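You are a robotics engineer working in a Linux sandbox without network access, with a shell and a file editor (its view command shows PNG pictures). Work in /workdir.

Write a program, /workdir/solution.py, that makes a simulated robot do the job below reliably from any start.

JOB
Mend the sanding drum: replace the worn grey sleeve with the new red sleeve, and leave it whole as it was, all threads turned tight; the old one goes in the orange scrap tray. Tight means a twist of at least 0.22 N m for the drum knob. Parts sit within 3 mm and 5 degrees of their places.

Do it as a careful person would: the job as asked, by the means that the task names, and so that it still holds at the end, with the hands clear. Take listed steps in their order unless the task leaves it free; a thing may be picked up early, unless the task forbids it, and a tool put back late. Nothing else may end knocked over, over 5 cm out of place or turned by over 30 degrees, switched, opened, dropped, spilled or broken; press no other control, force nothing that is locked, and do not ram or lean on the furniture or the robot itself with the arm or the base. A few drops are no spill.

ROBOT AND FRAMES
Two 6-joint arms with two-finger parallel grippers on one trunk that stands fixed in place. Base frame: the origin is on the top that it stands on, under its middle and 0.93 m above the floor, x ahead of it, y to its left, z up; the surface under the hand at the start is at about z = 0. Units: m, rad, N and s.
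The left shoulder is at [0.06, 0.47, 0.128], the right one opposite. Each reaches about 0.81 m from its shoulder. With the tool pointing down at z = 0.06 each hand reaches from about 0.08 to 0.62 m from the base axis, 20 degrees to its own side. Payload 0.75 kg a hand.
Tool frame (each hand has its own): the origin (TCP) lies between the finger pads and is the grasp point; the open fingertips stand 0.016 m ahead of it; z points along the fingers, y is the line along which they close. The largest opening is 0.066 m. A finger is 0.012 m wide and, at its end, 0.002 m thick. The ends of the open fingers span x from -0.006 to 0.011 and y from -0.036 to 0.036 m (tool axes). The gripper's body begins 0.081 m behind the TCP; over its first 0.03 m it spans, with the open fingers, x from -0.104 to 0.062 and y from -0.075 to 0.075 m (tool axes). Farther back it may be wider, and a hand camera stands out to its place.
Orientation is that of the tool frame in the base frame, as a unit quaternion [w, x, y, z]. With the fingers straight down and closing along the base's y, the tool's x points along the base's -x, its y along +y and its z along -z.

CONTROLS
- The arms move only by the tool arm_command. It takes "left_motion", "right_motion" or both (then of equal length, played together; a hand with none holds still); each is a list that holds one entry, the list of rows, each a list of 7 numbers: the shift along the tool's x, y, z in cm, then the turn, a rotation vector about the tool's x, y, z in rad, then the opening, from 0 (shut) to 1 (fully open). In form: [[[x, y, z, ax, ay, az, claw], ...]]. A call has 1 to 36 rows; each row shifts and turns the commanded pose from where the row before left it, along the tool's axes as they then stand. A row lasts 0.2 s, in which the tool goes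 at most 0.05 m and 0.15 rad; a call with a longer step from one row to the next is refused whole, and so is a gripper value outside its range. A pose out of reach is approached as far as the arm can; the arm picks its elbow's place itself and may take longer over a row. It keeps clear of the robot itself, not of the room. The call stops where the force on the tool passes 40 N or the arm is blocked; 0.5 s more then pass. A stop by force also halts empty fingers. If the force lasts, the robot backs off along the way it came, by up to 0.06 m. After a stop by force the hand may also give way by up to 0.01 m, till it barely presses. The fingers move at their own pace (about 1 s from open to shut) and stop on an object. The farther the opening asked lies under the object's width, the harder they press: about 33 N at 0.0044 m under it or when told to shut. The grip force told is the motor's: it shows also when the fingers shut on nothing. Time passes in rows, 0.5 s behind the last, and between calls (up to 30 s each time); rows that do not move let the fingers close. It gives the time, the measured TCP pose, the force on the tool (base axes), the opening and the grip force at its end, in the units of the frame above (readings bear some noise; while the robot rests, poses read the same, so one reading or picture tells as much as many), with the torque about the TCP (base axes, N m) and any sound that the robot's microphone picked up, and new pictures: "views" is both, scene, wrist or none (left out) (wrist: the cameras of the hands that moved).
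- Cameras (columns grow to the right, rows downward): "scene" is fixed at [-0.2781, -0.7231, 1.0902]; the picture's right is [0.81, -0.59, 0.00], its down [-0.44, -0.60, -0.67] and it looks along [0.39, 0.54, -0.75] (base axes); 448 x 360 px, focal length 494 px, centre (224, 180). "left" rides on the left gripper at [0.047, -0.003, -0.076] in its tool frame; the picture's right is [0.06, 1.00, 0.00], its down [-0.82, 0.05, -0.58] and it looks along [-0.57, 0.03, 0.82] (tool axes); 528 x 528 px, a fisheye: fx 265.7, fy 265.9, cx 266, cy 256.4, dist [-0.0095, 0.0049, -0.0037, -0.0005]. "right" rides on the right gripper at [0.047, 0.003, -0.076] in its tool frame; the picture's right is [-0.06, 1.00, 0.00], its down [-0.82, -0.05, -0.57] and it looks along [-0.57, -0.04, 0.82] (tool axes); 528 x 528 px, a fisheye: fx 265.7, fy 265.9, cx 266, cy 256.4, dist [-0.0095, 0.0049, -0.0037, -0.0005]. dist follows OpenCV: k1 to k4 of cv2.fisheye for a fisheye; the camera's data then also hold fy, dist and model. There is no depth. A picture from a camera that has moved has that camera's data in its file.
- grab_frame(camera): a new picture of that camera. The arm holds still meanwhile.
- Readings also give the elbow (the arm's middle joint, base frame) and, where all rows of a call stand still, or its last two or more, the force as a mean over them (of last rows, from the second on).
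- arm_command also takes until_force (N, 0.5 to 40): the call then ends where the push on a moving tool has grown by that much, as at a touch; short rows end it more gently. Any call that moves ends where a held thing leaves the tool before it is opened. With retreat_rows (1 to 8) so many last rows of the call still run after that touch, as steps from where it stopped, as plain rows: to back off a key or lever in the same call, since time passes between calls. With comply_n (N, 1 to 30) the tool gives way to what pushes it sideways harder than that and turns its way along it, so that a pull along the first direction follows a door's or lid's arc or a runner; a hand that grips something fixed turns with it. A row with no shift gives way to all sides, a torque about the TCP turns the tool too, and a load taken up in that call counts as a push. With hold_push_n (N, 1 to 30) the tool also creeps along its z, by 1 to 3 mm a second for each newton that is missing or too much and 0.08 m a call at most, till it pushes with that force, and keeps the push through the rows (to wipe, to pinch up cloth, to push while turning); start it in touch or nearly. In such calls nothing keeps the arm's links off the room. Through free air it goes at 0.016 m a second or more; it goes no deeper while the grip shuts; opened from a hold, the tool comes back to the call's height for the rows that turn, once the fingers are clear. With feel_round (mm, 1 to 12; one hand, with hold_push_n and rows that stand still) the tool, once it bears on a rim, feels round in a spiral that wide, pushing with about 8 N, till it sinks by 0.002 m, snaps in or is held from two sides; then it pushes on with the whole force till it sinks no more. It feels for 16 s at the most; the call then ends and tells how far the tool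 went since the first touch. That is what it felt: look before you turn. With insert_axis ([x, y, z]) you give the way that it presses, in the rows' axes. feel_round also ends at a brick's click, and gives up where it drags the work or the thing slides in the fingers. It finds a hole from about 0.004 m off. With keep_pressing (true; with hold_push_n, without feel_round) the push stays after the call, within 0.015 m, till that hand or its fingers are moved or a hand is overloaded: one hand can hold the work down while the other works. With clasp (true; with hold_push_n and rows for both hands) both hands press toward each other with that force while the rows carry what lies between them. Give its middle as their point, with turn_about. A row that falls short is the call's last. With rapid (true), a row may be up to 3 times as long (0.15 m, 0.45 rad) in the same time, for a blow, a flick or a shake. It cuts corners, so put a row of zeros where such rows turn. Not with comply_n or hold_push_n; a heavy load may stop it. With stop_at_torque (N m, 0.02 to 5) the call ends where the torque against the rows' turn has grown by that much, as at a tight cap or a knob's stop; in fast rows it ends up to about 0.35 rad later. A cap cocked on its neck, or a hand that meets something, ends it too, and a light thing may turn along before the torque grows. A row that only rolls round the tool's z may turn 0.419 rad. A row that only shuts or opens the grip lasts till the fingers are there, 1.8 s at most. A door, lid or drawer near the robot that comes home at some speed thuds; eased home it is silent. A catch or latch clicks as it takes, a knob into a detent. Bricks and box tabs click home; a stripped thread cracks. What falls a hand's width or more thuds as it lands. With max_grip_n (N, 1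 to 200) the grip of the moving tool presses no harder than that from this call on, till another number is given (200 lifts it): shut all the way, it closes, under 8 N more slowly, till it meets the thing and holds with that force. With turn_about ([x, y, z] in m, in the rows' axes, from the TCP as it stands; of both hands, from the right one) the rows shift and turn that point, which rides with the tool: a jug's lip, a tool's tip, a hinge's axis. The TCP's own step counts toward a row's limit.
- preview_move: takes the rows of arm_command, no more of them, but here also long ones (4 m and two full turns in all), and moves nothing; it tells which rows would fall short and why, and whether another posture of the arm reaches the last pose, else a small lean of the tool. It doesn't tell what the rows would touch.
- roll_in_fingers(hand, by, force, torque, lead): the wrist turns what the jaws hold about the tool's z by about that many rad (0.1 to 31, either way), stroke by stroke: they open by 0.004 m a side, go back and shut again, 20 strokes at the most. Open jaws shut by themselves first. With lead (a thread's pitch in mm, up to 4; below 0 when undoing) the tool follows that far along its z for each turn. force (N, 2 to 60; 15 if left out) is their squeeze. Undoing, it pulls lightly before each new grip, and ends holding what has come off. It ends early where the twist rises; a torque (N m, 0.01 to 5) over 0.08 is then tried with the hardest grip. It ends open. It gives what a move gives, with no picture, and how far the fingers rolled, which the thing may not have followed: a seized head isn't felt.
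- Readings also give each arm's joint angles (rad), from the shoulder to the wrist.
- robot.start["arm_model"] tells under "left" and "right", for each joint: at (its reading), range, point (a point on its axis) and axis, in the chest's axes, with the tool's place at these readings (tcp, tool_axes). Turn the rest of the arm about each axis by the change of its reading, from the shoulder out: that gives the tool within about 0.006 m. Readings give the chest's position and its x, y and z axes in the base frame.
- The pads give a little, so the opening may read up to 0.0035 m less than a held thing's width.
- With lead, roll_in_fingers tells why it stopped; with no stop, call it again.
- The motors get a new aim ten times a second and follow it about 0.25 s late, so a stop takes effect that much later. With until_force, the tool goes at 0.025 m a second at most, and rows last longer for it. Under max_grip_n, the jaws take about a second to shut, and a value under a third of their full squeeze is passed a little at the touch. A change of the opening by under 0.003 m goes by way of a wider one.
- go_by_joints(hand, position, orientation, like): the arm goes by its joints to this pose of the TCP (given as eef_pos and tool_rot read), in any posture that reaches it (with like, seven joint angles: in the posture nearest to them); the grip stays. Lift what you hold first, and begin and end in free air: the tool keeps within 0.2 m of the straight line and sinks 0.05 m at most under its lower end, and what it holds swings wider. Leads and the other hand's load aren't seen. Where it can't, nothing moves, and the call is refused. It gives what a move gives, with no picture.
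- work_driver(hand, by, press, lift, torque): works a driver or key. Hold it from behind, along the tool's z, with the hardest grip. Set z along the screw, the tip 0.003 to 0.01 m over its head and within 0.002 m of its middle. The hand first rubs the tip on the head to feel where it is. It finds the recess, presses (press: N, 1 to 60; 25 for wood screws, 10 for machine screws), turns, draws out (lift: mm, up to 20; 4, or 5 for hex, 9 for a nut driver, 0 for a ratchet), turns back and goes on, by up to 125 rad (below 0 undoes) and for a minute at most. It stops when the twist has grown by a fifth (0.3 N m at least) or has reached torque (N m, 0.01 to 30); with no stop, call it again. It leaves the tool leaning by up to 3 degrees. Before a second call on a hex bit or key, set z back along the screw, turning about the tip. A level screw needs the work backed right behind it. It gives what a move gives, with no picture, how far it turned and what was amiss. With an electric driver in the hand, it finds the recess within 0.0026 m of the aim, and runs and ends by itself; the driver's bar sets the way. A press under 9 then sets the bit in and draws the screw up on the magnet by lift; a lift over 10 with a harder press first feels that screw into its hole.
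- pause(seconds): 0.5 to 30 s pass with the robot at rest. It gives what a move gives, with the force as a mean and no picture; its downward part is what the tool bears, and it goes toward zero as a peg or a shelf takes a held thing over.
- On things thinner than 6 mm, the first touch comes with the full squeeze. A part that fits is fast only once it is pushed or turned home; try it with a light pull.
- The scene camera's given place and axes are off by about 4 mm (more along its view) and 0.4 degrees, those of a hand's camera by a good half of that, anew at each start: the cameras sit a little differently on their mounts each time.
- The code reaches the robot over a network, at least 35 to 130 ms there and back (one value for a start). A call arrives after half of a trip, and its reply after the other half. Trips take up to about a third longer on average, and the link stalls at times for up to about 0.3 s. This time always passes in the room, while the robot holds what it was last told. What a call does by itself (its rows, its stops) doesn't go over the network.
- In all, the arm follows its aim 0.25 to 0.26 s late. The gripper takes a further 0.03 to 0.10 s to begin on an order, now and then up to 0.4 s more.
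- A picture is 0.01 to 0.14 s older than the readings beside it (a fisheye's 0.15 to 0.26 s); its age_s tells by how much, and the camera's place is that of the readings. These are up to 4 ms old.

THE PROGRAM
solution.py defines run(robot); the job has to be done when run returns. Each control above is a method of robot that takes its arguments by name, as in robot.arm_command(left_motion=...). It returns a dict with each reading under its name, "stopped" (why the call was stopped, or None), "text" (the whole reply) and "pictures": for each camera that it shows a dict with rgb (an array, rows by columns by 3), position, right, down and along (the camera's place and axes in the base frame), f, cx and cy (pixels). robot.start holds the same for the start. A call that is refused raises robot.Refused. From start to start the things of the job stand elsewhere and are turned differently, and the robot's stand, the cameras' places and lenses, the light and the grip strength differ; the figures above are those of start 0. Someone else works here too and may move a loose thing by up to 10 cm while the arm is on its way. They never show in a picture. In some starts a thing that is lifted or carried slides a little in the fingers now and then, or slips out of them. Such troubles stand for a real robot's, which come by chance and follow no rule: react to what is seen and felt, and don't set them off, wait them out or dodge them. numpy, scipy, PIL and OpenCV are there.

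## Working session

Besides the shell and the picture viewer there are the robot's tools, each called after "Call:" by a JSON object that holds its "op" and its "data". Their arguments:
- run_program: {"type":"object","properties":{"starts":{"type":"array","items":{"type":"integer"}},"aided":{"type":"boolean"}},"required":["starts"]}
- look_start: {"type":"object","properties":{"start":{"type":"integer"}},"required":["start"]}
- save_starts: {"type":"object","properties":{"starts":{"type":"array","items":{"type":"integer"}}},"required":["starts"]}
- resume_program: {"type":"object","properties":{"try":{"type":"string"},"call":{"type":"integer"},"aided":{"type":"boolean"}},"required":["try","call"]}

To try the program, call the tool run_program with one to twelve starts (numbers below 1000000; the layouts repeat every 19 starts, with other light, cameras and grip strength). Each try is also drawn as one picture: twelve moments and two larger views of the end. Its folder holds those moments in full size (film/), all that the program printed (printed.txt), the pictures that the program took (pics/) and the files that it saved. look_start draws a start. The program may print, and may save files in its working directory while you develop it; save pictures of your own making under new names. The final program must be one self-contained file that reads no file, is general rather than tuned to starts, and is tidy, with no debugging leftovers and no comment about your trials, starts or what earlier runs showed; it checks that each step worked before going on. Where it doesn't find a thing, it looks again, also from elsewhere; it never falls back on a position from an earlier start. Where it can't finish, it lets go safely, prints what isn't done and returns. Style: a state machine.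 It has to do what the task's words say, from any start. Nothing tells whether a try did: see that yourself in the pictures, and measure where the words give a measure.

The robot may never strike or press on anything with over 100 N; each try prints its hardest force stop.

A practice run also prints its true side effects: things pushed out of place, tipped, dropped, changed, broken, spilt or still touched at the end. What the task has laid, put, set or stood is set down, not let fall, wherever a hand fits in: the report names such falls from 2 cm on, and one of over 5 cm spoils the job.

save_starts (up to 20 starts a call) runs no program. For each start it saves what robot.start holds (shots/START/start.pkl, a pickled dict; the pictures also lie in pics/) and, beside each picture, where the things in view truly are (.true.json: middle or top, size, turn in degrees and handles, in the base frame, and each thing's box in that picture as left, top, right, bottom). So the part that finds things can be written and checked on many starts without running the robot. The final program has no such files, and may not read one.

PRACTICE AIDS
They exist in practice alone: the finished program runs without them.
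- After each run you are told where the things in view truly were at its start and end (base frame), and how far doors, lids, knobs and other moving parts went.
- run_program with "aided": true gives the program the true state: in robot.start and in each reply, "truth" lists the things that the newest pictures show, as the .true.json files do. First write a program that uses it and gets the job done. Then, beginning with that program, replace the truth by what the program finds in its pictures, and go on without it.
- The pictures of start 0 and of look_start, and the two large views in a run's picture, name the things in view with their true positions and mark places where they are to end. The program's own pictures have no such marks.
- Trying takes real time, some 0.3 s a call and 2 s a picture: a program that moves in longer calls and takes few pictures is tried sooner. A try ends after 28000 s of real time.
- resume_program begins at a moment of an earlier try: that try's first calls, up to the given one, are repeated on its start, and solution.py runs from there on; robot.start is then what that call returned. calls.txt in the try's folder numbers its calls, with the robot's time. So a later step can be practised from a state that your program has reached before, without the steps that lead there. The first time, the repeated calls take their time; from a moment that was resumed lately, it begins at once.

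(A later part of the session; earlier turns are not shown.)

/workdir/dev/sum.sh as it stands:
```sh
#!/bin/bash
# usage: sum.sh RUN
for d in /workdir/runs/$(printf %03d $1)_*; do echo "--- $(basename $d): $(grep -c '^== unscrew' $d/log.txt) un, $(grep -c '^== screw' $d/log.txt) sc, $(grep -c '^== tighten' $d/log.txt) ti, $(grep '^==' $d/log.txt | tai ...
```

```bash
cd /workdir; dev/sum.sh 17 150 9; for s in 1 2 3 5 12; do echo; grep -m1 -B4 "the grey is not where" runs/017_start$s/log.txt | cut -c1-200; done
```

```text
--- 017_start1: 8 un, 0 sc, 0 ti, == give_up knob t=1202 real=2424
307:## Trouble in fetch: the grey is not where it was
383:## Trouble in fetch: the grey is not where it was
418:## Trouble in fetch: the grey is not where it was
453:## Trouble in fetch: the grey is not where it was
488:## Trouble in fetch: the grey is not where it was
523:## Trouble in fetch: the grey is not where it was
558:## Trouble in fetch: the grey is not where it was
593:## Trouble in fetch: the grey is not where it was
628:## Trouble in fetch: the grey is not where it was
--- 017_start12: 9 un, 0 sc, 0 ti, == give_up washer t=1364 real=2654
318:## Trouble in fetch: the grey is not where it was
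356:## Trouble in fetch: the grey is not where it was
394:## Trouble in fetch: the grey is not where it was
488:## Trouble in fetch: the grey is not where it was
582:## Trouble in fetch: the grey is not where it was
697:## Trouble in fetch: the grey is not where it was
791:## Trouble in fetch: the grey is not where it was
849:## Trouble in fetch: the grey is not where it was
964:## Trouble in fetch: the grey is not where it was
--- 017_start2: 8 un, 0 sc, 0 ti, == give_up washer t=619 real=1472
339:## Trouble in fetch: the grey is not where it was
446:## Not all things are in sight.
449:## Not done: put the washer on the drum; put the knob on the drum; tighten the knob; put the grey in the tray
--- 017_start3: 8 un, 8 sc, 1 ti, == finish knob t=852 real=2036
380:## Trouble in fit: the washer does not go down to its seat
422:## Trouble in fit: the washer does not go down to its seat
464:## Trouble in fit: the washer does not go down to its seat
515:## Trouble in fetch: the grey is not where it was
667:   STOP stopped in row 8 (right hand): the torque grew by the amount asked; the commanded pose is now the measured one [-2.8, -2.8, -0.5] 0.24
701:## Done: the drum has its new sleeve, the knob is tight and the worn sleeve is in the tray.
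--- 017_start5: 8 un, 0 sc, 0 ti, == give_up knob t=1074 real=2115
330:## Trouble in fetch: the grey is not where it was
354:## Trouble in fetch: the grey is not where it was
378:## Trouble in fetch: the grey is not where it was
402:## Trouble in fetch: the grey is not where it was
426:## Trouble in fetch: the grey is not where it was
450:## Trouble in fetch: the grey is not where it was
474:## Trouble in fetch: the grey is not where it was
498:## Trouble in fetch: the grey is not where it was
522:## Trouble in fetch: the grey is not where it was
--- 017_start8: 8 un, 8 sc, 1 ti, == finish knob t=683 real=1761
454:   STOP stopped in row 9 (right hand): the torque grew by the amount asked; the commanded pose is now the measured one [-1.1, -1.7, 0.1] 0.32
508:## Done: the drum has its new sleeve, the knob is tight and the worn sleeve is in the tray.

  [68] t435 r n 144 p [337.6, -313.5, 215.0] ax [-0.7  1.6] yaw 0 off [-1.9, -0.1, 2.5] [ 3.3 -0.5  2. ] o 0.0415 F [5.3, 2.9, 0.6] elb 1.763
      sight knob 0.98 {'black': 0.75, 'brass': 0.52} x1.00 [332.2, -208.5, 10.5] tilt 0 err [1.3, 1.0, -1.0] T[0.33, -0.206, 0.023] -120.0 tilt 0
      sight washer 0.84 {'steel': 0.87} x1.00 [337.5, -312.4, 9.5] tilt 0 err [2.1, 0.3, -1.5] T[0.337, -0.309, 0.017] -101.0 tilt 0
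      sight grey None
## Trouble in fetch: the grey is not where it was

  [76] t481 r n 143 p [378.3, -292.5, 217.5] ax [-0.   1.7] yaw 1 off [-1.3, 1.1, 1.3] [-0.7  0.8  0.5] o 0.0419 F [8.5, 4.3, 3.2] elb 1.607
      sight knob 1.00 {'black': 0.75, 'brass': 0.51} x1.00 [389.1, -191.4, 10.1] tilt 0 err [-0.3, -0.2, -1.4] T[0.391, -0.194, 0.023] -60.0 tilt 0
      sight washer 0.86 {'steel': 0.83} x1.00 [378.7, -291.3, 10.0] tilt 0 err [-1.2, -0.2, -1.0] T[0.382, -0.294, 0.017] -112.0 tilt 0
      sight grey None
## Trouble in fetch: the grey is not where it was

== fetch knob t=577 real=1500
      jaws 0.056 0.0563 p [268.1, -54.1, 212.8]
  [112] t582 r n 150 p [389.6, -195.0, 213.6] ax [-0.3  0.8] yaw 0 off [-0.5, -2.8, -0.4] [-1.7  2.3  0.1] o 0.0563 F [6.2, 5.3, 1.5] elb 1.346
      sight grey None
## Trouble in fetch: the grey is not where it was

      jaws 0.056 0.0562 p [390.5, -183.3, 216.8]
  [72] t475 r n 152 p [478.2, -307.2, 214.4] ax [-0.1  1.1] yaw 0 off [5.8, -3.5, 5.1] [ 0.3 -1.4 -2. ] o 0.0562 F [-8.5, -2.5, -4.2] elb 1.22
      sight knob 0.86 {'black': 0.79, 'brass': 0.54} x1.00 [475.9, -306.2, 11.0] tilt 0 err [0.9, 1.0, -0.5] T[0.468, -0.304, 0.023] -63.0 tilt 0
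      sight grey None
## Trouble in fetch: the grey is not where it was

      sight tray 0.93 {'orange': 0.56, 'not orange': 0.85} x0.74 [207.2, -276.8, 8.3] tilt 0 err [3.1, 0.4, -2.7] T[0.209, -0.282, 0.025] -86.0 tilt 0
      sight knob 1.00 {'black': 0.76, 'brass': 0.54} x1.00 [329.3, -209.3, 9.9] tilt 0 err [2.0, 0.9, -1.6] T[0.331, -0.213, 0.023] 121.0 tilt 0
      sight washer 0.87 {'steel': 0.85} x1.00 [313.8, -311.7, 8.5] tilt 0 err [3.3, 1.3, -2.5] T[0.316, -0.316, 0.017] -97.0 tilt 0
      sight grey None
## Trouble in fetch: the grey is not where it was
```

```bash
cd /workdir && sed -n '/^== fit knob/,$p' runs/017_start8/log.txt | grep -v -E "sight stand|jaws 0.056" | cut -c1-200 | tail -120
```

```text
== fit knob t=504 real=1186
  [79] t508 r n 147 p [274.6, -125.4, 179.9] ax [0.7 0.1] yaw -162 off [0.5, -1.2, 2.8] [-2.2 -1.3  3.1] o 0.0344 F [0.6, 1.0, 2.9] elb 1.52
      held knob 0.98 {'black': 0.8, 'brass': 0.83} x0.84 [273.7, -125.5, 151.1] tilt 0 err [0.4, 0.0, -0.4] T[0.274, -0.121, 0.163] 78.0 tilt 1 in tool [-1.2, -0.2, 28.8]
      offset [-0.2, 1.4, 139.7]
  [80] t509 r n 146 p [275.1, -127.1, 177.3] ax [ 0.7 -0.4] yaw -163 off [0.6, -1.3, 2.8] [-2.3 -1.3  3.2] o 0.0344 F [0.5, 0.3, 2.9] elb 1.525
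      held knob 0.93 {'black': 0.81, 'brass': 0.82} x0.84 [274.2, -127.5, 148.5] tilt 0 err [-0.1, -0.8, -0.0] T[0.275, -0.122, 0.16] 77.0 tilt 1 in tool [-1.3, -0.2, 28.8]
      offset [0.4, -0.5, 136.8]
  [81] t512 r n 144 p [274.8, -125.8, 170.3] ax [ 0.6 -0.1] yaw -162 off [0.4, -0.9, 2.5] [-2.2 -1.2  3.3] o 0.0346 F [1.2, 1.7, 17.0] elb 1.541
      held knob 0.94 {'black': 0.79, 'brass': 0.87} x0.84 [273.7, -126.1, 141.6] tilt 1 err [-0.5, -0.4, -0.9] T[0.275, -0.121, 0.154] 78.0 tilt 0 in tool [-1.4, -0.2, 28.7]
      offset [-0.0, 0.5, 130.6]
== screw knob t=512 real=1220
      roll 5.35 j6 -2.939 T 0.08 o 0.0346 p [274.8, -125.7, 168.6]
== screw knob t=517 real=1237
  [82] t518 r n 121 p [275.0, -126.1, 166.1] ax [ 0.5 -0.2] yaw -108 off [0.5, -1.4, 2.4] [-2.2 -1.3  3.3] o 0.0565 F [-0.1, 0.0, 2.4] elb 1.553
      on knob 0.95 {'black': 0.76, 'brass': 0.64} x1.00 [274.9, -126.6, 140.4] tilt 0 err [0.6, -1.0, -1.1] T[0.275, -0.121, 0.153] 132.0 tilt 0 rise 5.4
      roll -5.37 j6 2.433 T 0.03 o 0.0565 p [274.1, -127.2, 169.7]
  [83] t523 r n 157 p [273.9, -127.3, 169.5] ax [-0.3 -0. ] yaw -161 off [0.3, -1.3, 2.2] [-2.4 -1.2  3. ] o 0.0565 F [0.5, 1.2, -1.5] elb 1.546
      on knob 0.93 {'black': 0.84, 'brass': 0.84} x1.00 [273.8, -126.2, 140.3] tilt 1 err [-0.3, -0.5, -1.2] T[0.275, -0.121, 0.153] 132.0 tilt 0 rise 5.3
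      jaws 0.0362 0.0363 p [273.6, -126.1, 170.7]
      roll 5.24 j6 -2.939 T 0.06 o 0.0398 p [274.8, -125.6, 170.8]
== screw knob t=531 real=1271
  [84] t532 r n 123 p [274.4, -125.3, 171.2] ax [0.5 0.3] yaw -109 off [0.5, -1.4, 2.4] [-2.4 -1.3  3.3] o 0.0556 F [3.3, 5.0, 0.5] elb 1.545
      on knob 0.95 {'black': 0.78, 'brass': 0.71} x1.00 [274.7, -126.4, 139.4] tilt 0 err [0.4, -0.8, -1.1] T[0.275, -0.121, 0.152] -133.0 tilt 0 rise 4.4
      roll -5.38 j6 2.424 T 0.04 o 0.0556 p [274.0, -125.7, 172.3]
  [85] t537 r n 157 p [273.6, -125.6, 172.3] ax [0.5 0.3] yaw -161 off [0.3, -0.9, 2.4] [-2.4 -1.3  3.1] o 0.0556 F [-1.0, 0.0, -2.5] elb 1.543
      on knob 0.98 {'black': 0.85, 'brass': 0.88} x1.00 [273.6, -125.9, 139.5] tilt 1 err [-0.6, -0.3, -1.0] T[0.275, -0.121, 0.152] -133.0 tilt 0 rise 4.5
      jaws 0.0362 0.0359 p [273.2, -127.6, 169.3]
      roll 5.87 j6 -2.936 T 0.02 o 0.0363 p [273.9, -127.8, 170.2]
== screw knob t=548 real=1316
  [86] t549 r n 122 p [274.0, -128.9, 170.2] ax [-0.  -0.2] yaw -109 off [0.4, -1.2, 2.1] [-2.3 -1.2  3.3] o 0.0563 F [1.4, 2.8, -1.0] elb 1.55
      on knob 0.97 {'black': 0.81, 'brass': 0.73} x1.00 [274.6, -126.7, 138.2] tilt 0 err [0.3, -1.0, -1.3] T[0.275, -0.121, 0.151] -104.0 tilt 0 rise 3.2
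      roll -5.37 j6 2.421 T 0.01 o 0.0563 p [272.6, -126.7, 164.9]
  [87] t554 r n 152 p [272.4, -126.7, 165.3] ax [-0.2 -0.2] yaw -161 off [0.3, -1.0, 2.5] [-2.4 -1.2  3.2] o 0.0563 F [-1.7, -0.8, 1.0] elb 1.555
      on knob 0.95 {'black': 0.85, 'brass': 0.85} x1.00 [273.6, -126.1, 138.5] tilt 1 err [-0.5, -0.5, -1.0] T[0.275, -0.121, 0.151] -104.0 tilt 0 rise 3.5
      jaws 0.0362 0.0365 p [273.8, -126.6, 168.6]
      roll 5.32 j6 -2.946 T 0.05 o 0.0394 p [274.2, -125.9, 169.8]
== screw knob t=563 real=1358
  [88] t564 r n 121 p [273.8, -126.0, 170.1] ax [ 0.3 -0. ] yaw -109 off [0.4, -0.8, 2.3] [-2.4 -1.3  3.2] o 0.0561 F [-0.1, 0.0, -2.6] elb 1.543
      on knob 0.98 {'black': 0.8, 'brass': 0.7} x1.00 [274.5, -127.5, 137.4] tilt 0 err [0.2, -0.8, -1.1] T[0.275, -0.122, 0.15] -28.0 tilt 0 rise 2.4
      roll -5.37 j6 2.428 T 0.02 o 0.0561 p [273.1, -127.5, 168.9]
  [89] t570 r n 154 p [273.3, -127.8, 168.8] ax [-0.2  0.4] yaw -161 off [0.2, -1.2, 2.2] [-2.3 -1.2  3. ] o 0.0561 F [-0.3, -0.2, -1.8] elb 1.559
      on knob 0.98 {'black': 0.84, 'brass': 0.86} x1.00 [274.1, -127.2, 137.4] tilt 1 err [-0.1, -0.5, -1.1] T[0.275, -0.122, 0.15] -28.0 tilt 0 rise 2.4
      jaws 0.0362 0.036 p [275.1, -127.7, 166.0]
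      roll 5.61 j6 -2.948 T 0.05 o 0.0398 p [275.1, -127.6, 164.9]
== screw knob t=579 real=1403
  [90] t580 r n 119 p [275.8, -127.7, 164.9] ax [ 0.1 -0. ] yaw -109 off [0.6, -1.3, 2.3] [-2.3 -1.2  3.4] o 0.0558 F [-0.1, -1.6, 0.3] elb 1.559
      on knob 0.94 {'black': 0.79, 'brass': 0.66} x1.00 [275.2, -127.7, 136.5] tilt 0 err [0.9, -1.1, -1.0] T[0.275, -0.122, 0.149] 44.0 tilt 0 rise 1.5
      roll -5.38 j6 2.424 T 0.02 o 0.0558 p [276.2, -127.8, 164.3]
  [91] t584 r n 151 p [275.6, -127.6, 164.6] ax [ 0.2 -0.1] yaw -162 off [0.4, -0.7, 2.6] [-2.4 -1.3  2.9] o 0.0558 F [-0.8, -1.7, 0.6] elb 1.559
      on knob 0.95 {'black': 0.81, 'brass': 0.82} x1.00 [274.0, -126.9, 136.7] tilt 1 err [-0.2, -0.2, -0.8] T[0.275, -0.122, 0.149] 44.0 tilt 0 rise 1.7
      jaws 0.0362 0.0358 p [273.7, -127.3, 166.3]
      roll 5.82 j6 -2.95 T 0.06 o 0.0367 p [274.4, -126.8, 168.0]
== screw knob t=595 real=1455
  [92] t597 r n 122 p [275.2, -126.8, 168.0] ax [0.  0.5] yaw -109 off [0.7, -1.4, 2.2] [-2.3 -1.2  3.3] o 0.0558 F [1.0, 1.4, -1.5] elb 1.557
      on knob 0.98 {'black': 0.79, 'brass': 0.67} x1.00 [275.1, -127.5, 135.2] tilt 0 err [0.9, -0.9, -1.3] T[0.275, -0.122, 0.148] 76.0 tilt 0 rise 0.2
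      roll -5.38 j6 2.417 T 0.02 o 0.0558 p [274.1, -126.8, 162.6]
  [93] t602 r n 151 p [273.5, -126.9, 162.7] ax [-0.1 -0.1] yaw -162 off [0.4, -1.0, 2.3] [-2.3 -1.3  3.3] o 0.0558 F [-1.5, -2.0, 0.0] elb 1.566
      on knob 0.97 {'black': 0.83, 'brass': 0.85} x1.00 [274.3, -127.2, 135.3] tilt 1 err [0.1, -0.6, -1.2] T[0.275, -0.122, 0.148] 76.0 tilt 0 rise 0.3
      jaws 0 0.0343 p [273.3, -127.8, 163.3]
      roll 5.33 j6 -2.946 T 0.05 o 0.0343 p [274.9, -132.5, 162.9]
== screw knob t=611 real=1510
  [94] t612 r n 119 p [273.9, -130.9, 163.3] ax [-0.2 -0.6] yaw -109 off [0.4, -0.9, 2.2] [-2.3 -1.3  3.3] o 0.0565 F [-0.1, 0.6, -2.6] elb 1.571
      on knob 0.96 {'black': 0.76, 'brass': 0.69} x1.00 [275.1, -133.3, 134.4] tilt 0 err [-0.1, -0.7, -1.1] T[0.276, -0.128, 0.147] 131.0 tilt 0 rise -0.6
      roll -5.38 j6 2.429 T 0.04 o 0.0565 p [273.9, -129.3, 164.6]
  [95] t617 r n 150 p [273.6, -129.0, 164.8] ax [-0.  -0.1] yaw -161 off [0.4, -0.6, 2.4] [-2.4 -1.2  2.9] o 0.0565 F [-0.5, 2.1, -2.9] elb 1.567
      on knob 0.99 {'black': 0.85, 'brass': 0.88} x1.00 [274.4, -132.7, 134.4] tilt 0 err [-0.9, -0.1, -1.1] T[0.276, -0.128, 0.147] 131.0 tilt 0 rise -0.6
      jaws 0 0.0342 p [274.4, -132.7, 163.3]
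   STOP stopped in row 9 (right hand): the torque grew by the amount asked; the commanded pose is now the measured one [-1.1, -1.7, 0.1] 0.32
      roll 5.25 j6 -0.072 T 0.32 o 0.0342 p [275.5, -134.1, 163.0]
== tighten knob t=624 real=1552
  [96] t626 r n 198 p [275.2, -133.9, 163.0] ax [0.1 0. ] yaw 57 off [0.4, -0.3, 2.3] [-2.3 -1.4  3.4] o 0.0562 F [-0.8, -0.8, 0.2] elb 1.587
      on knob 0.97 {'black': 0.89, 'brass': 0.84} x1.00 [275.4, -133.8, 134.0] tilt 0 err [0.0, 0.7, -0.5] T[0.276, -0.13, 0.146] -4.0 tilt 0 rise -1.0
      roll -2.48 j6 2.431 T 0.01 o 0.0562 p [275.2, -134.1, 163.0]
  [97] t628 r n 148 p [275.5, -134.2, 163.0] ax [ 0.1 -0.3] yaw -162 off [0.5, -0.6, 2.3] [-2.4 -1.2  3.3] o 0.0562 F [0.2, 1.3, 1.2] elb 1.587
      on knob 0.96 {'black': 0.83, 'brass': 0.83} x1.00 [274.2, -134.8, 134.0] tilt 1 err [-1.0, -0.2, -0.5] T[0.276, -0.13, 0.146] -4.0 tilt 0 rise -1.0
      jaws 0 0.0344 p [274.0, -134.5, 163.5]
      roll 0.25 j6 1.817 T 0.39 o 0.0344 p [273.4, -133.8, 163.5]
      roll 0.1 j6 1.716 T 0.4 o 0.0344 p [273.5, -133.7, 163.5]
      roll 0.1 j6 1.628 T 0.48 o 0.0344 p [273.5, -133.6, 163.5]
      roll 0.1 j6 1.531 T 0.58 o 0.0344 p [273.4, -133.6, 163.5]
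      roll 0.1 j6 1.429 T 0.54 o 0.0344 p [273.2, -133.7, 163.6]
      roll 0.1 j6 1.333 T 0.59 o 0.0343 p [273.3, -133.6, 163.5]
      roll 0.1 j6 1.203 T 0.2 o 0.0343 p [273.2, -134.2, 163.7]
      roll 0.1 j6 1.117 T 0.4 o 0.0343 p [273.1, -134.0, 163.7]
      roll 0.1 j6 1.033 T 0.55 o 0.0343 p [273.3, -133.8, 163.7]
      roll 0.1 j6 0.927 T 0.48 o 0.0345 p [273.3, -134.2, 163.7]
      roll 0.1 j6 0.82 T 0.47 o 0.0345 p [273.5, -134.3, 163.8]
      roll 0.1 j6 0.723 T 0.37 o 0.0345 p [273.4, -133.9, 163.8]
      roll 0.1 j6 0.613 T 0.26 o 0.0345 p [273.0, -134.3, 163.8]
      roll 0.1 j6 0.534 T 0.59 o 0.0345 p [273.2, -133.5, 163.8]
      roll 0.1 j6 0.41 T 0.25 o 0.0346 p [273.1, -134.7, 163.8]
      roll 0.1 j6 0.333 T 0.55 o 0.0346 p [273.6, -134.0, 163.8]
      roll 0.1 j6 0.225 T 0.43 o 0.0346 p [273.1, -134.5, 164.0]
      roll 0.1 j6 0.106 T 0.19 o 0.0346 p [273.1, -134.6, 164.1]
      roll 0.25 j6 -0.119 T 0.51 o 0.0346 p [272.9, -134.0, 164.1]
      roll 0.1 j6 -0.239 T 0.27 o 0.0346 p [272.6, -134.3, 164.2]
      roll 0.1 j6 -0.323 T 0.52 o 0.0346 p [272.8, -133.9, 164.1]
      roll 0.1 j6 -0.438 T 0.3 o 0.0346 p [272.7, -134.2, 164.1]
      roll 0.1 j6 -0.518 T 0.5 o 0.0346 p [273.1, -134.0, 164.1]
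      roll 0.1 j6 -0.628 T 0.43 o 0.0346 p [273.0, -134.2, 164.2]
      roll 0.1 j6 -0.74 T 0.2 o 0.0346 p [272.8, -134.3, 164.2]
      roll 0.25 j6 -0.974 T 0.47 o 0.0348 p [272.7, -133.9, 164.2]
      roll 0.1 j6 -1.075 T 0.42 o 0.0348 p [273.0, -134.1, 164.3]
      roll 0.1 j6 -1.173 T 0.45 o 0.0348 p [273.2, -134.1, 164.3]
      roll 0.1 j6 -1.269 T 0.43 o 0.0348 p [273.0, -134.0, 164.4]
      roll 0.1 j6 -1.367 T 0.42 o 0.0348 p [273.1, -134.1, 164.4]
      roll 0.1 j6 -1.456 T 0.72 o 0.0349 p [273.8, -134.2, 164.1]
      wait T 0.4
== plan knob t=678 real=1746
== inspect knob t=678 real=1746
  [98] t680 r n 159 p [273.0, -133.5, 216.7] ax [0.1 0.4] yaw -27 off [1.1, -0.4, 3.2] [-2.4 -1.4  2.9] o 0.056 F [-0.4, 0.6, -3.7] elb 1.445
      on knob 0.97 {'black': 0.95, 'brass': 0.74} x1.00 [272.9, -133.2, 133.6] tilt 0 err [0.5, 0.4, -0.9] T[0.273, -0.129, 0.146] 158.0 tilt 0 rise -1.4
  [99] t683 r n 256 p [254.0, -214.5, 291.7] ax [0.2 0.7] yaw -1 off [0.2, -1.1, 3.3] [-2.4 -1.4  2.4] o 0.056 F [0.8, 1.9, -1.4] elb 1.489
      sight tray 0.97 {'orange': 0.41, 'not orange': 0.73} x1.00 [207.1, -283.0, 6.9] tilt 0 err [0.4, -1.3, -4.1] T[0.207, -0.277, 0.025] -92.0 tilt 0
      sight grey 0.76 {'tan': 0.48} x1.00 [204.9, -279.6, 15.6] tilt 0 err [-0.8, 0.2, 0.6] T[0.206, -0.275, 0.034] -111.0 tilt 0
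== finish knob t=683 real=1761
## Done: the drum has its new sleeve, the knob is tight and the worn sleeve is in the tray.
```

```bash
cd /workdir && ls && wc -l src/*.py && cat src/0_head.py src/1_view.py
```

```text
dev
mk.sh
pics
runs
shots
solution.py
src
start0
   89 src/0_head.py
  219 src/1_view.py
  263 src/2_shape.py
  213 src/3_arm.py
   99 src/4_plan.py
  606 src/5_job.py
 1489 total
"""Mend the sanding drum: take it apart, scrap the worn sleeve, fit the new one and tighten the knob.

The hand cameras are located against the edge of the kit board, and every part is found by fitting
its outline. A state machine (class Job) works through the steps and checks each before the next.
Units are m, rad, N; a pose is a point p and a rotation matrix R.
"""
from collections import namedtuple
from itertools import chain

import cv2
import numpy as np
from scipy.spatial.transform import Rotation

UP = np.array([0.0, 0.0, 1.0])
MAT_Z = 0.011                          # top of the kit board
BOARD_HALF = np.array([0.31, 0.155])


# ---------------------------------------------------------------- geometry

def rot(vector):
    return cv2.Rodrigues(np.asarray(vector, float))[0]


def rotvec(R):
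    return Rotation.from_matrix(R).as_rotvec()


def orthonormal(M):
    u, _, v = np.linalg.svd(np.asarray(M, float))
    return u @ v


def unit(v):
    return v / (np.linalg.norm(v, axis=-1, keepdims=True) + 1e-12)


def wrap(angle, period=2 * np.pi):
    return (angle + period / 2) % period - period / 2


def at_height(p, z):
    return np.array([p[0], p[1], z])


def apart(a, b):
    """Distance over the ground."""
    return np.linalg.norm((np.asarray(a)[..., :2] - np.asarray(b)[..., :2]), axis=-1)


def down(yaw, lean=0.0):
    """Tool pointing down, its camera facing along yaw, the fingertips leaning that way by lean."""
    return rot(UP * yaw) @ np.diag([-1.0, 1.0, -1.0]) @ rot([0, -lean, 0])


def yaw_of(R):
    return np.arctan2(-R[0, 1], R[1, 1])


def tilt_of(R):
    return np.arccos(np.clip(R[2, 2], -1, 1))


def grid(*axes):
    return np.stack(np.meshgrid(*axes, indexing='ij'), -1).reshape(-1, len(axes))


def span(half, step):
    n = int(round(half / step))
    return np.arange(-n, n + 1) * step


def robust_step(residual, error, sigma, scale):
    """One Gauss-Newton step on six pose parameters; error is their distance from the prior."""
    r = residual(np.zeros(6))
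    J = np.stack([(residual(d) - r) / 1e-5 for d in np.eye(6) * 1e-5], 1)
    w = 1 / (1 + (r / scale) ** 2) ** 2 / max(scale / 3, 0.5) ** 2
    prior = np.diag(1 / np.square(sigma))
    return -np.linalg.solve(J.T @ (J * w[:, None]) + prior, J.T @ (w * r) + prior @ error), r


def peak(profiles, offsets, score):
    """Sub-sample place of the best-scoring peak in each row of profiles."""
    k = score[:, 1:-1].argmax(1) + 1
    i = np.arange(len(k))
    a, b, c = profiles[i, k - 1], profiles[i, k], profiles[i, k + 1]
    shift = np.clip((a - c) / np.minimum(a - 2 * b + c, -1e-6) / 2, -1, 1)
    return offsets[k] + shift * (offsets[1] - offsets[0]), score[i, k]


# ---------------------------------------------------------------- pictures

# Colours relative to the mat: log(R/G), log(B/G), log brightness, and the spread of each.
COLOURS = {
    'blue': ((-0.12, 0.16, -0.1), (0.09, 0.06, 0.6)),
    'red': ((0.63, -0.11, -0.75), (0.14, 0.1, 0.7)),
    'yellow': ((0.24, -0.72, -0.25), (0.1, 0.19, 0.7)),
    'grey': ((0.19, -0.07, -0.5), (0.1, 0.07, 0.6)),
    'tan': ((0.25, -0.36, -0.2), (0.11, 0.11, 0.7)),
    'orange': ((0.66, -0.62, -0.1), (0.18, 0.24, 0.5)),
    'black': ((0.08, 0.04, -1.0), (0.10, 0.08, 0.45)),
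    'steel': ((0.09, 0.05, 0.05), (0.06, 0.05, 0.5)),
    'brass': ((0.28, -0.80, -0.4), (0.16, 0.35, 0.6)),
}

# Straight edges of a finger's outline (mm, tool frame, from its pad): ends and outward direction.
FINGER_EDGES = (((7.0, 0, 17.1), (-0.2, 0, 17.2), (0, -1, 0), 5),
                ((-3.1, 0.4, 13.4), (-17.4, 4.4, -25.3), (-1, -1, 0), 14),
                ((8.7, 4.3, 13.5), (13.3, 13.5, -8.8), (1, 0, 1), 12))
FINGER_OUTLINE = ((-27, 7, -50), (-19.1, 4.9, -30), (-1.7, 0, 17.2), (8, 0, 17.1), (8.2, 3.3, 16),
                  (14.6, 16, -15), (21, 32, -46), (21, 70, -60), (-30, 70, -90))


def finger_points(points, opening, side):
    return (np.array(points) / 1000 + [0, opening / 2, 0]) * [1, side, 1]


class View:
    """A picture of a hand camera and the pose (t, R) from which it was taken."""

    def __init__(self, picture):
        self.lens = picture
        self.rgb = picture['rgb'].astype(np.float32)
        self.t = np.array(picture['position'], float)
        self.R = orthonormal(np.array([picture['right'], picture['down'], picture['along']]).T)
        self.log = np.log(cv2.GaussianBlur(self.rgb, (0, 0), 0.6) + 12)
        self.clear = np.zeros(self.rgb.shape[:2], np.float32)
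        cv2.circle(self.clear, (int(picture['cx']), int(picture['cy'])), 275, 1, -1)
        self.clear[:3] = self.clear[425:] = self.clear[:, :3] = self.clear[:, -3:] = 0
        self.mat = np.median(self.rgb[20:200, 100:430].reshape(-1, 3), 0)
        self.cache = {}

    def project(self, X, t=None, R=None):
        C = (X - (self.t if t is None else t)) @ (self.R if R is None else R)
        lens = self.lens
        r = np.hypot(C[..., 0], C[..., 1]) + 1e-12
        angle = np.arctan2(r, C[..., 2])
        gain = angle * np.polyval([*lens['dist'][::-1], 1], angle * angle) / r
        return np.stack([lens['cx'] + lens['f'] * gain * C[..., 0],
                         lens['cy'] + lens['fy'] * gain * C[..., 1]], -1)

    @staticmethod
    def sample(image, uv):
        flat = uv.reshape(-1, 2).astype(np.float32)
        padded = np.resize(flat, (len(flat) // 1024 + 1, 1024, 2))
        values = cv2.remap(image, padded, None, cv2.INTER_LINEAR)
        return values.reshape(-1, *image.shape[2:])[:len(flat)].reshape(uv.shape[:-1] + image.shape[2:])

    def shows(self, X):
        return self.sample(self.clear, self.project(X)) > 0.99

    def normals(self, P, tangents, outward=None):
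        """Picture points of the edge points P, and the edge's normals there."""
        uv = self.project(P)
        along = self.project(P + tangents * 1e-4) - uv
        n = unit(along[..., ::-1] * [1, -1])
        if outward is not None:
            n *= np.sign(((self.project(P + outward * 1e-4) - uv) * n).sum(-1, keepdims=True))
        return uv, n

    def profiles(self, image, uv, n, offsets):
        return self.sample(image, uv[:, None] + offsets[None, :, None] * n[:, None])

    def hide_fingers(self, p, R, opening):
        for side in (1, -1):
            corners = finger_points(FINGER_OUTLINE, opening, side) @ R.T + p
            outline = np.concatenate([np.linspace(a, b, 8) for a, b in zip(corners, np.roll(corners, -1, 0))])
            polygon = [self.project(outline).round().astype(np.int32)]
            cv2.fillPoly(self.clear, polygon, 0)
            cv2.polylines(self.clear, polygon, True, 0, 5)

    def colour(self, name):
        """How much each pixel looks like this colour, from 0 to 1."""
        if name.startswith('not '):
            return self.cache.setdefault(name, (self.colour(name[4:]) < 0.1).astype(np.float32))
        if 'tone' not in self.cache:
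            r, g, b = cv2.split(np.log((cv2.GaussianBlur(self.rgb, (0, 0), 0.8) + 4) / (self.mat + 4)))
            self.cache['tone'] = r - g, b - g, (r + g + b) / 3
        if name not in self.cache:
            off = sum(((tone - mean) / spread) ** 2 for tone, mean, spread in zip(self.cache['tone'], *COLOURS[name]))
            self.cache[name] = np.exp(-0.5 * off).astype(np.float32)
        return self.cache[name]

    def edge_score(self, uv, n):
        """How clearly an edge with normal n passes through uv, from 0 to 1."""
        if 'edges' not in self.cache:
            gx, gy = (cv2.Sobel(self.log, cv2.CV_32F, *d) / 8 for d in ((1, 0), (0, 1)))
            S = np.stack([(gx * gx).sum(2), (gx * gy).sum(2), (gy * gy).sum(2)], -1)
            strength = cv2.dilate(S[..., 0] + S[..., 2], np.ones((3, 3)))
            self.cache['edges'] = S / (strength + 0.02 ** 2)[..., None] * self.clear[..., None]
        S = self.sample(self.cache['edges'], uv)
        return S[..., 0] * n[..., 0] ** 2 + 2 * S[..., 1] * n[..., 0] * n[..., 1] + S[..., 2] * n[..., 1] ** 2

    def nearest_edges(self, uv, n, reach):
        """For each point, the offset along n to the most likely edge, and whether there is one."""
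        offsets = span(reach + 1, 0.5)
        L = self.profiles(self.rgb, uv, n, span(reach + 2, 0.5))
        slope = np.linalg.norm(L[:, 4:] - L[:, :-4], axis=2) / np.sqrt(L.mean((1, 2)) + 10)[:, None]
        crest = (slope >= np.roll(slope, 1, 1)) & (slope >= np.roll(slope, -1, 1)) & (slope > 0.5)
        offset, score = peak(slope, offsets, crest * np.sqrt(slope) / (1 + (offsets / reach) ** 2))
        return offset, score > 0

    def fit_mount(self, p, R, opening):
        """The camera's pose in the tool frame, from the outline of the fingers."""
        t0, R0 = self.t, self.R = R.T @ (self.t - p), R.T @ self.R
        P, T, N = (np.concatenate(x) for x in zip(*[
            (finger_points(np.linspace(a, b, count), opening, side),
             np.tile(unit(np.subtract(b, a)) * [1, side, 1], (count, 1)),
             np.tile(np.multiply(outward, [1, side, 1]), (count, 1)))
            for side in (1, -1) for a, b, outward, count in FINGER_EDGES]))
        for reach, scale in ((20, 5), (10, 2), (5, 1), (3, 0.5)):
            uv, n = self.normals(P, T, N)
            L = self.profiles(self.rgb, uv, n, span(reach + 2, 0.5)).mean(2)
            rise = (L[:, 5:-3] - L[:, 3:-5]) * (L[:, :-8] < 80)
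            offset, score = peak(rise, span(reach, 0.5), rise)
            good = score > 8
            r = self.fit_camera(P[good], (uv + offset[:, None] * n)[good], n[good],
                                t0, R0, (0.002, 0.003), scale)
        return self.t, self.R, np.sum(np.abs(r) < 1) / len(P)

    def fit_camera(self, P, seen, n, t0, R0, sigma, scale):
        """Move the camera so that the points P fall on the edges seen; returns what is left, in pixels."""
        for _ in range(4):
            d, r = robust_step(
                lambda d: ((self.project(P, self.t + d[:3], rot(d[3:]) @ self.R) - seen) * n).sum(1),
                np.r_[self.t - t0, rotvec(self.R @ R0.T)], np.repeat(sigma, 3), scale)
            self.t, self.R = self.t + d[:3], rot(d[3:]) @ self.R
        return r


class Board:
    """The kit board, whose cream border is the reference for the cameras."""

    def __init__(self, x, y, yaw):
        self.p, self.R, self.yaw = np.array([x, y, MAT_Z]), rot(UP * yaw), yaw
        self.edge, self.tangents, self.outward = self.outline(0.004, 0.005)

    def outline(self, inset, step):
        half = BOARD_HALF - inset
        rows = []
        for k in (0, 1):
            along, across = self.R[:, k], self.R[:, 1 - k]
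            rows += [(self.p + along * u + side * across * half[1 - k], along, side * across)
                     for side in (1, -1) for u in span(half[k] - 0.008, step)]
        return [np.array(x) for x in zip(*rows)]

    def margin(self, X):
        """How far inside the board's edge these points lie."""
        return (BOARD_HALF - np.abs((X[..., :2] - self.p[:2]) @ self.R[:2, :2])).min(-1)

    def spots(self, step, inset):
        local = grid(span(BOARD_HALF[0] - inset, step), span(BOARD_HALF[1] - inset, step), [0.0])
        return local @ self.R.T + self.p

    def find_border(self, view, reach):
        """Where the green of the mat gives way to the border, near each expected edge point."""
        uv, n = view.normals(self.edge, self.tangents, self.outward)
        rgb = view.profiles(view.rgb, uv, n, span(reach + 9, 0.5))
        light, red = rgb.sum(2) + 1, rgb[..., 0]
        warmth = (red - rgb[..., 1]) / light

        def at(A, k):
            return A[:, 18 + k:A.shape[1] - 18 + k]

        rise = (at(red, 1) - at(red, -1)) / (at(red, -6) + 10)
        inside = (at(warmth, -5) + at(warmth, -9) + at(warmth, -14)) / 3
        outside = (at(warmth, 8) + at(warmth, 12) + at(warmth, 17)) / 3
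        likely = ((outside - inside > 0.018) & (inside < 0.012) & (inside > -0.11) & (outside < 0.12)
                  & (at(light, -14) > 120) & (at(light, 17) > 150) & (at(light, 3) > at(light, -8) * 1.05)
                  & (np.abs(at(light, -14) / at(light, -6) - 1) < 0.2)
                  & (rise >= np.roll(rise, 1, 1)) & (rise >= np.roll(rise, -1, 1)))
        offset, score = peak(rise, span(reach, 0.5), rise * likely)
        good = score > 0.04
        return self.edge[good], (uv + offset[:, None] * n)[good], n[good]

    def locate(self, view, doubt):
        """Correct the view's pose, whose turn is in doubt by so much; returns how many edge points agree."""
        t0, R0 = view.t, view.R
        for reach, scale in ((40, 12), (20, 5), (10, 3), (5, 1.5), (3, 0.8)):
            if reach <= 1300 * doubt:
                r = view.fit_camera(*self.find_border(view, reach), t0, R0, (0.001 + doubt / 8, doubt), scale)
        inside = self.spots(0.01, 0.015)
        tones = view.sample(view.rgb, view.project(inside))[view.shows(inside)]
        if len(tones) > 30:
            greenness = np.log((tones[:, 1] + 4) ** 2 / (tones[:, 0] + 4) / (tones[:, 2] + 4))
            view.mat = np.median(tones[np.abs(greenness - np.percentile(greenness, 65)) < 0.06], 0)
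        return int(np.sum(np.abs(r) < 1.2))

    @staticmethod
    def search(view):
        """Likely places of the board: rectangles that are greener inside than outside."""
        cell = 0.01
        xs, ys = np.arange(-0.3, 0.9, cell), np.arange(-0.7, 0.7, cell)
        ground = grid(xs, ys, [MAT_Z])
        smooth = np.log(cv2.GaussianBlur(view.rgb, (0, 0), 2) + 4)
        green = view.sample(smooth[..., 1] - smooth[..., 0], view.project(ground))
        green = np.where(view.shows(ground), green, np.nan).reshape(len(xs), len(ys))
        centres = grid(np.arange(0.12, 0.5, cell), span(0.28, cell))
        ranked = []
        for yaw in np.radians(np.arange(-180, 0, 3)):
            edge, _, outward = Board(0, 0, yaw).outline(0, 0.04)
            inner, outer = (green[tuple(np.round(
                (centres[:, None] + (edge + outward * d)[:, :2] - [xs[0], ys[0]]) / cell).astype(int).T)]
                for d in (-0.018, 0.018))
            score = np.nansum(np.clip(inner - outer, -0.1, 0.14) - 0.04, 0)
            ranked.append((score.max(), *centres[score.argmax()], yaw))
        return [Board(*row[1:]) for row in sorted(ranked, reverse=True)[:3]]
```

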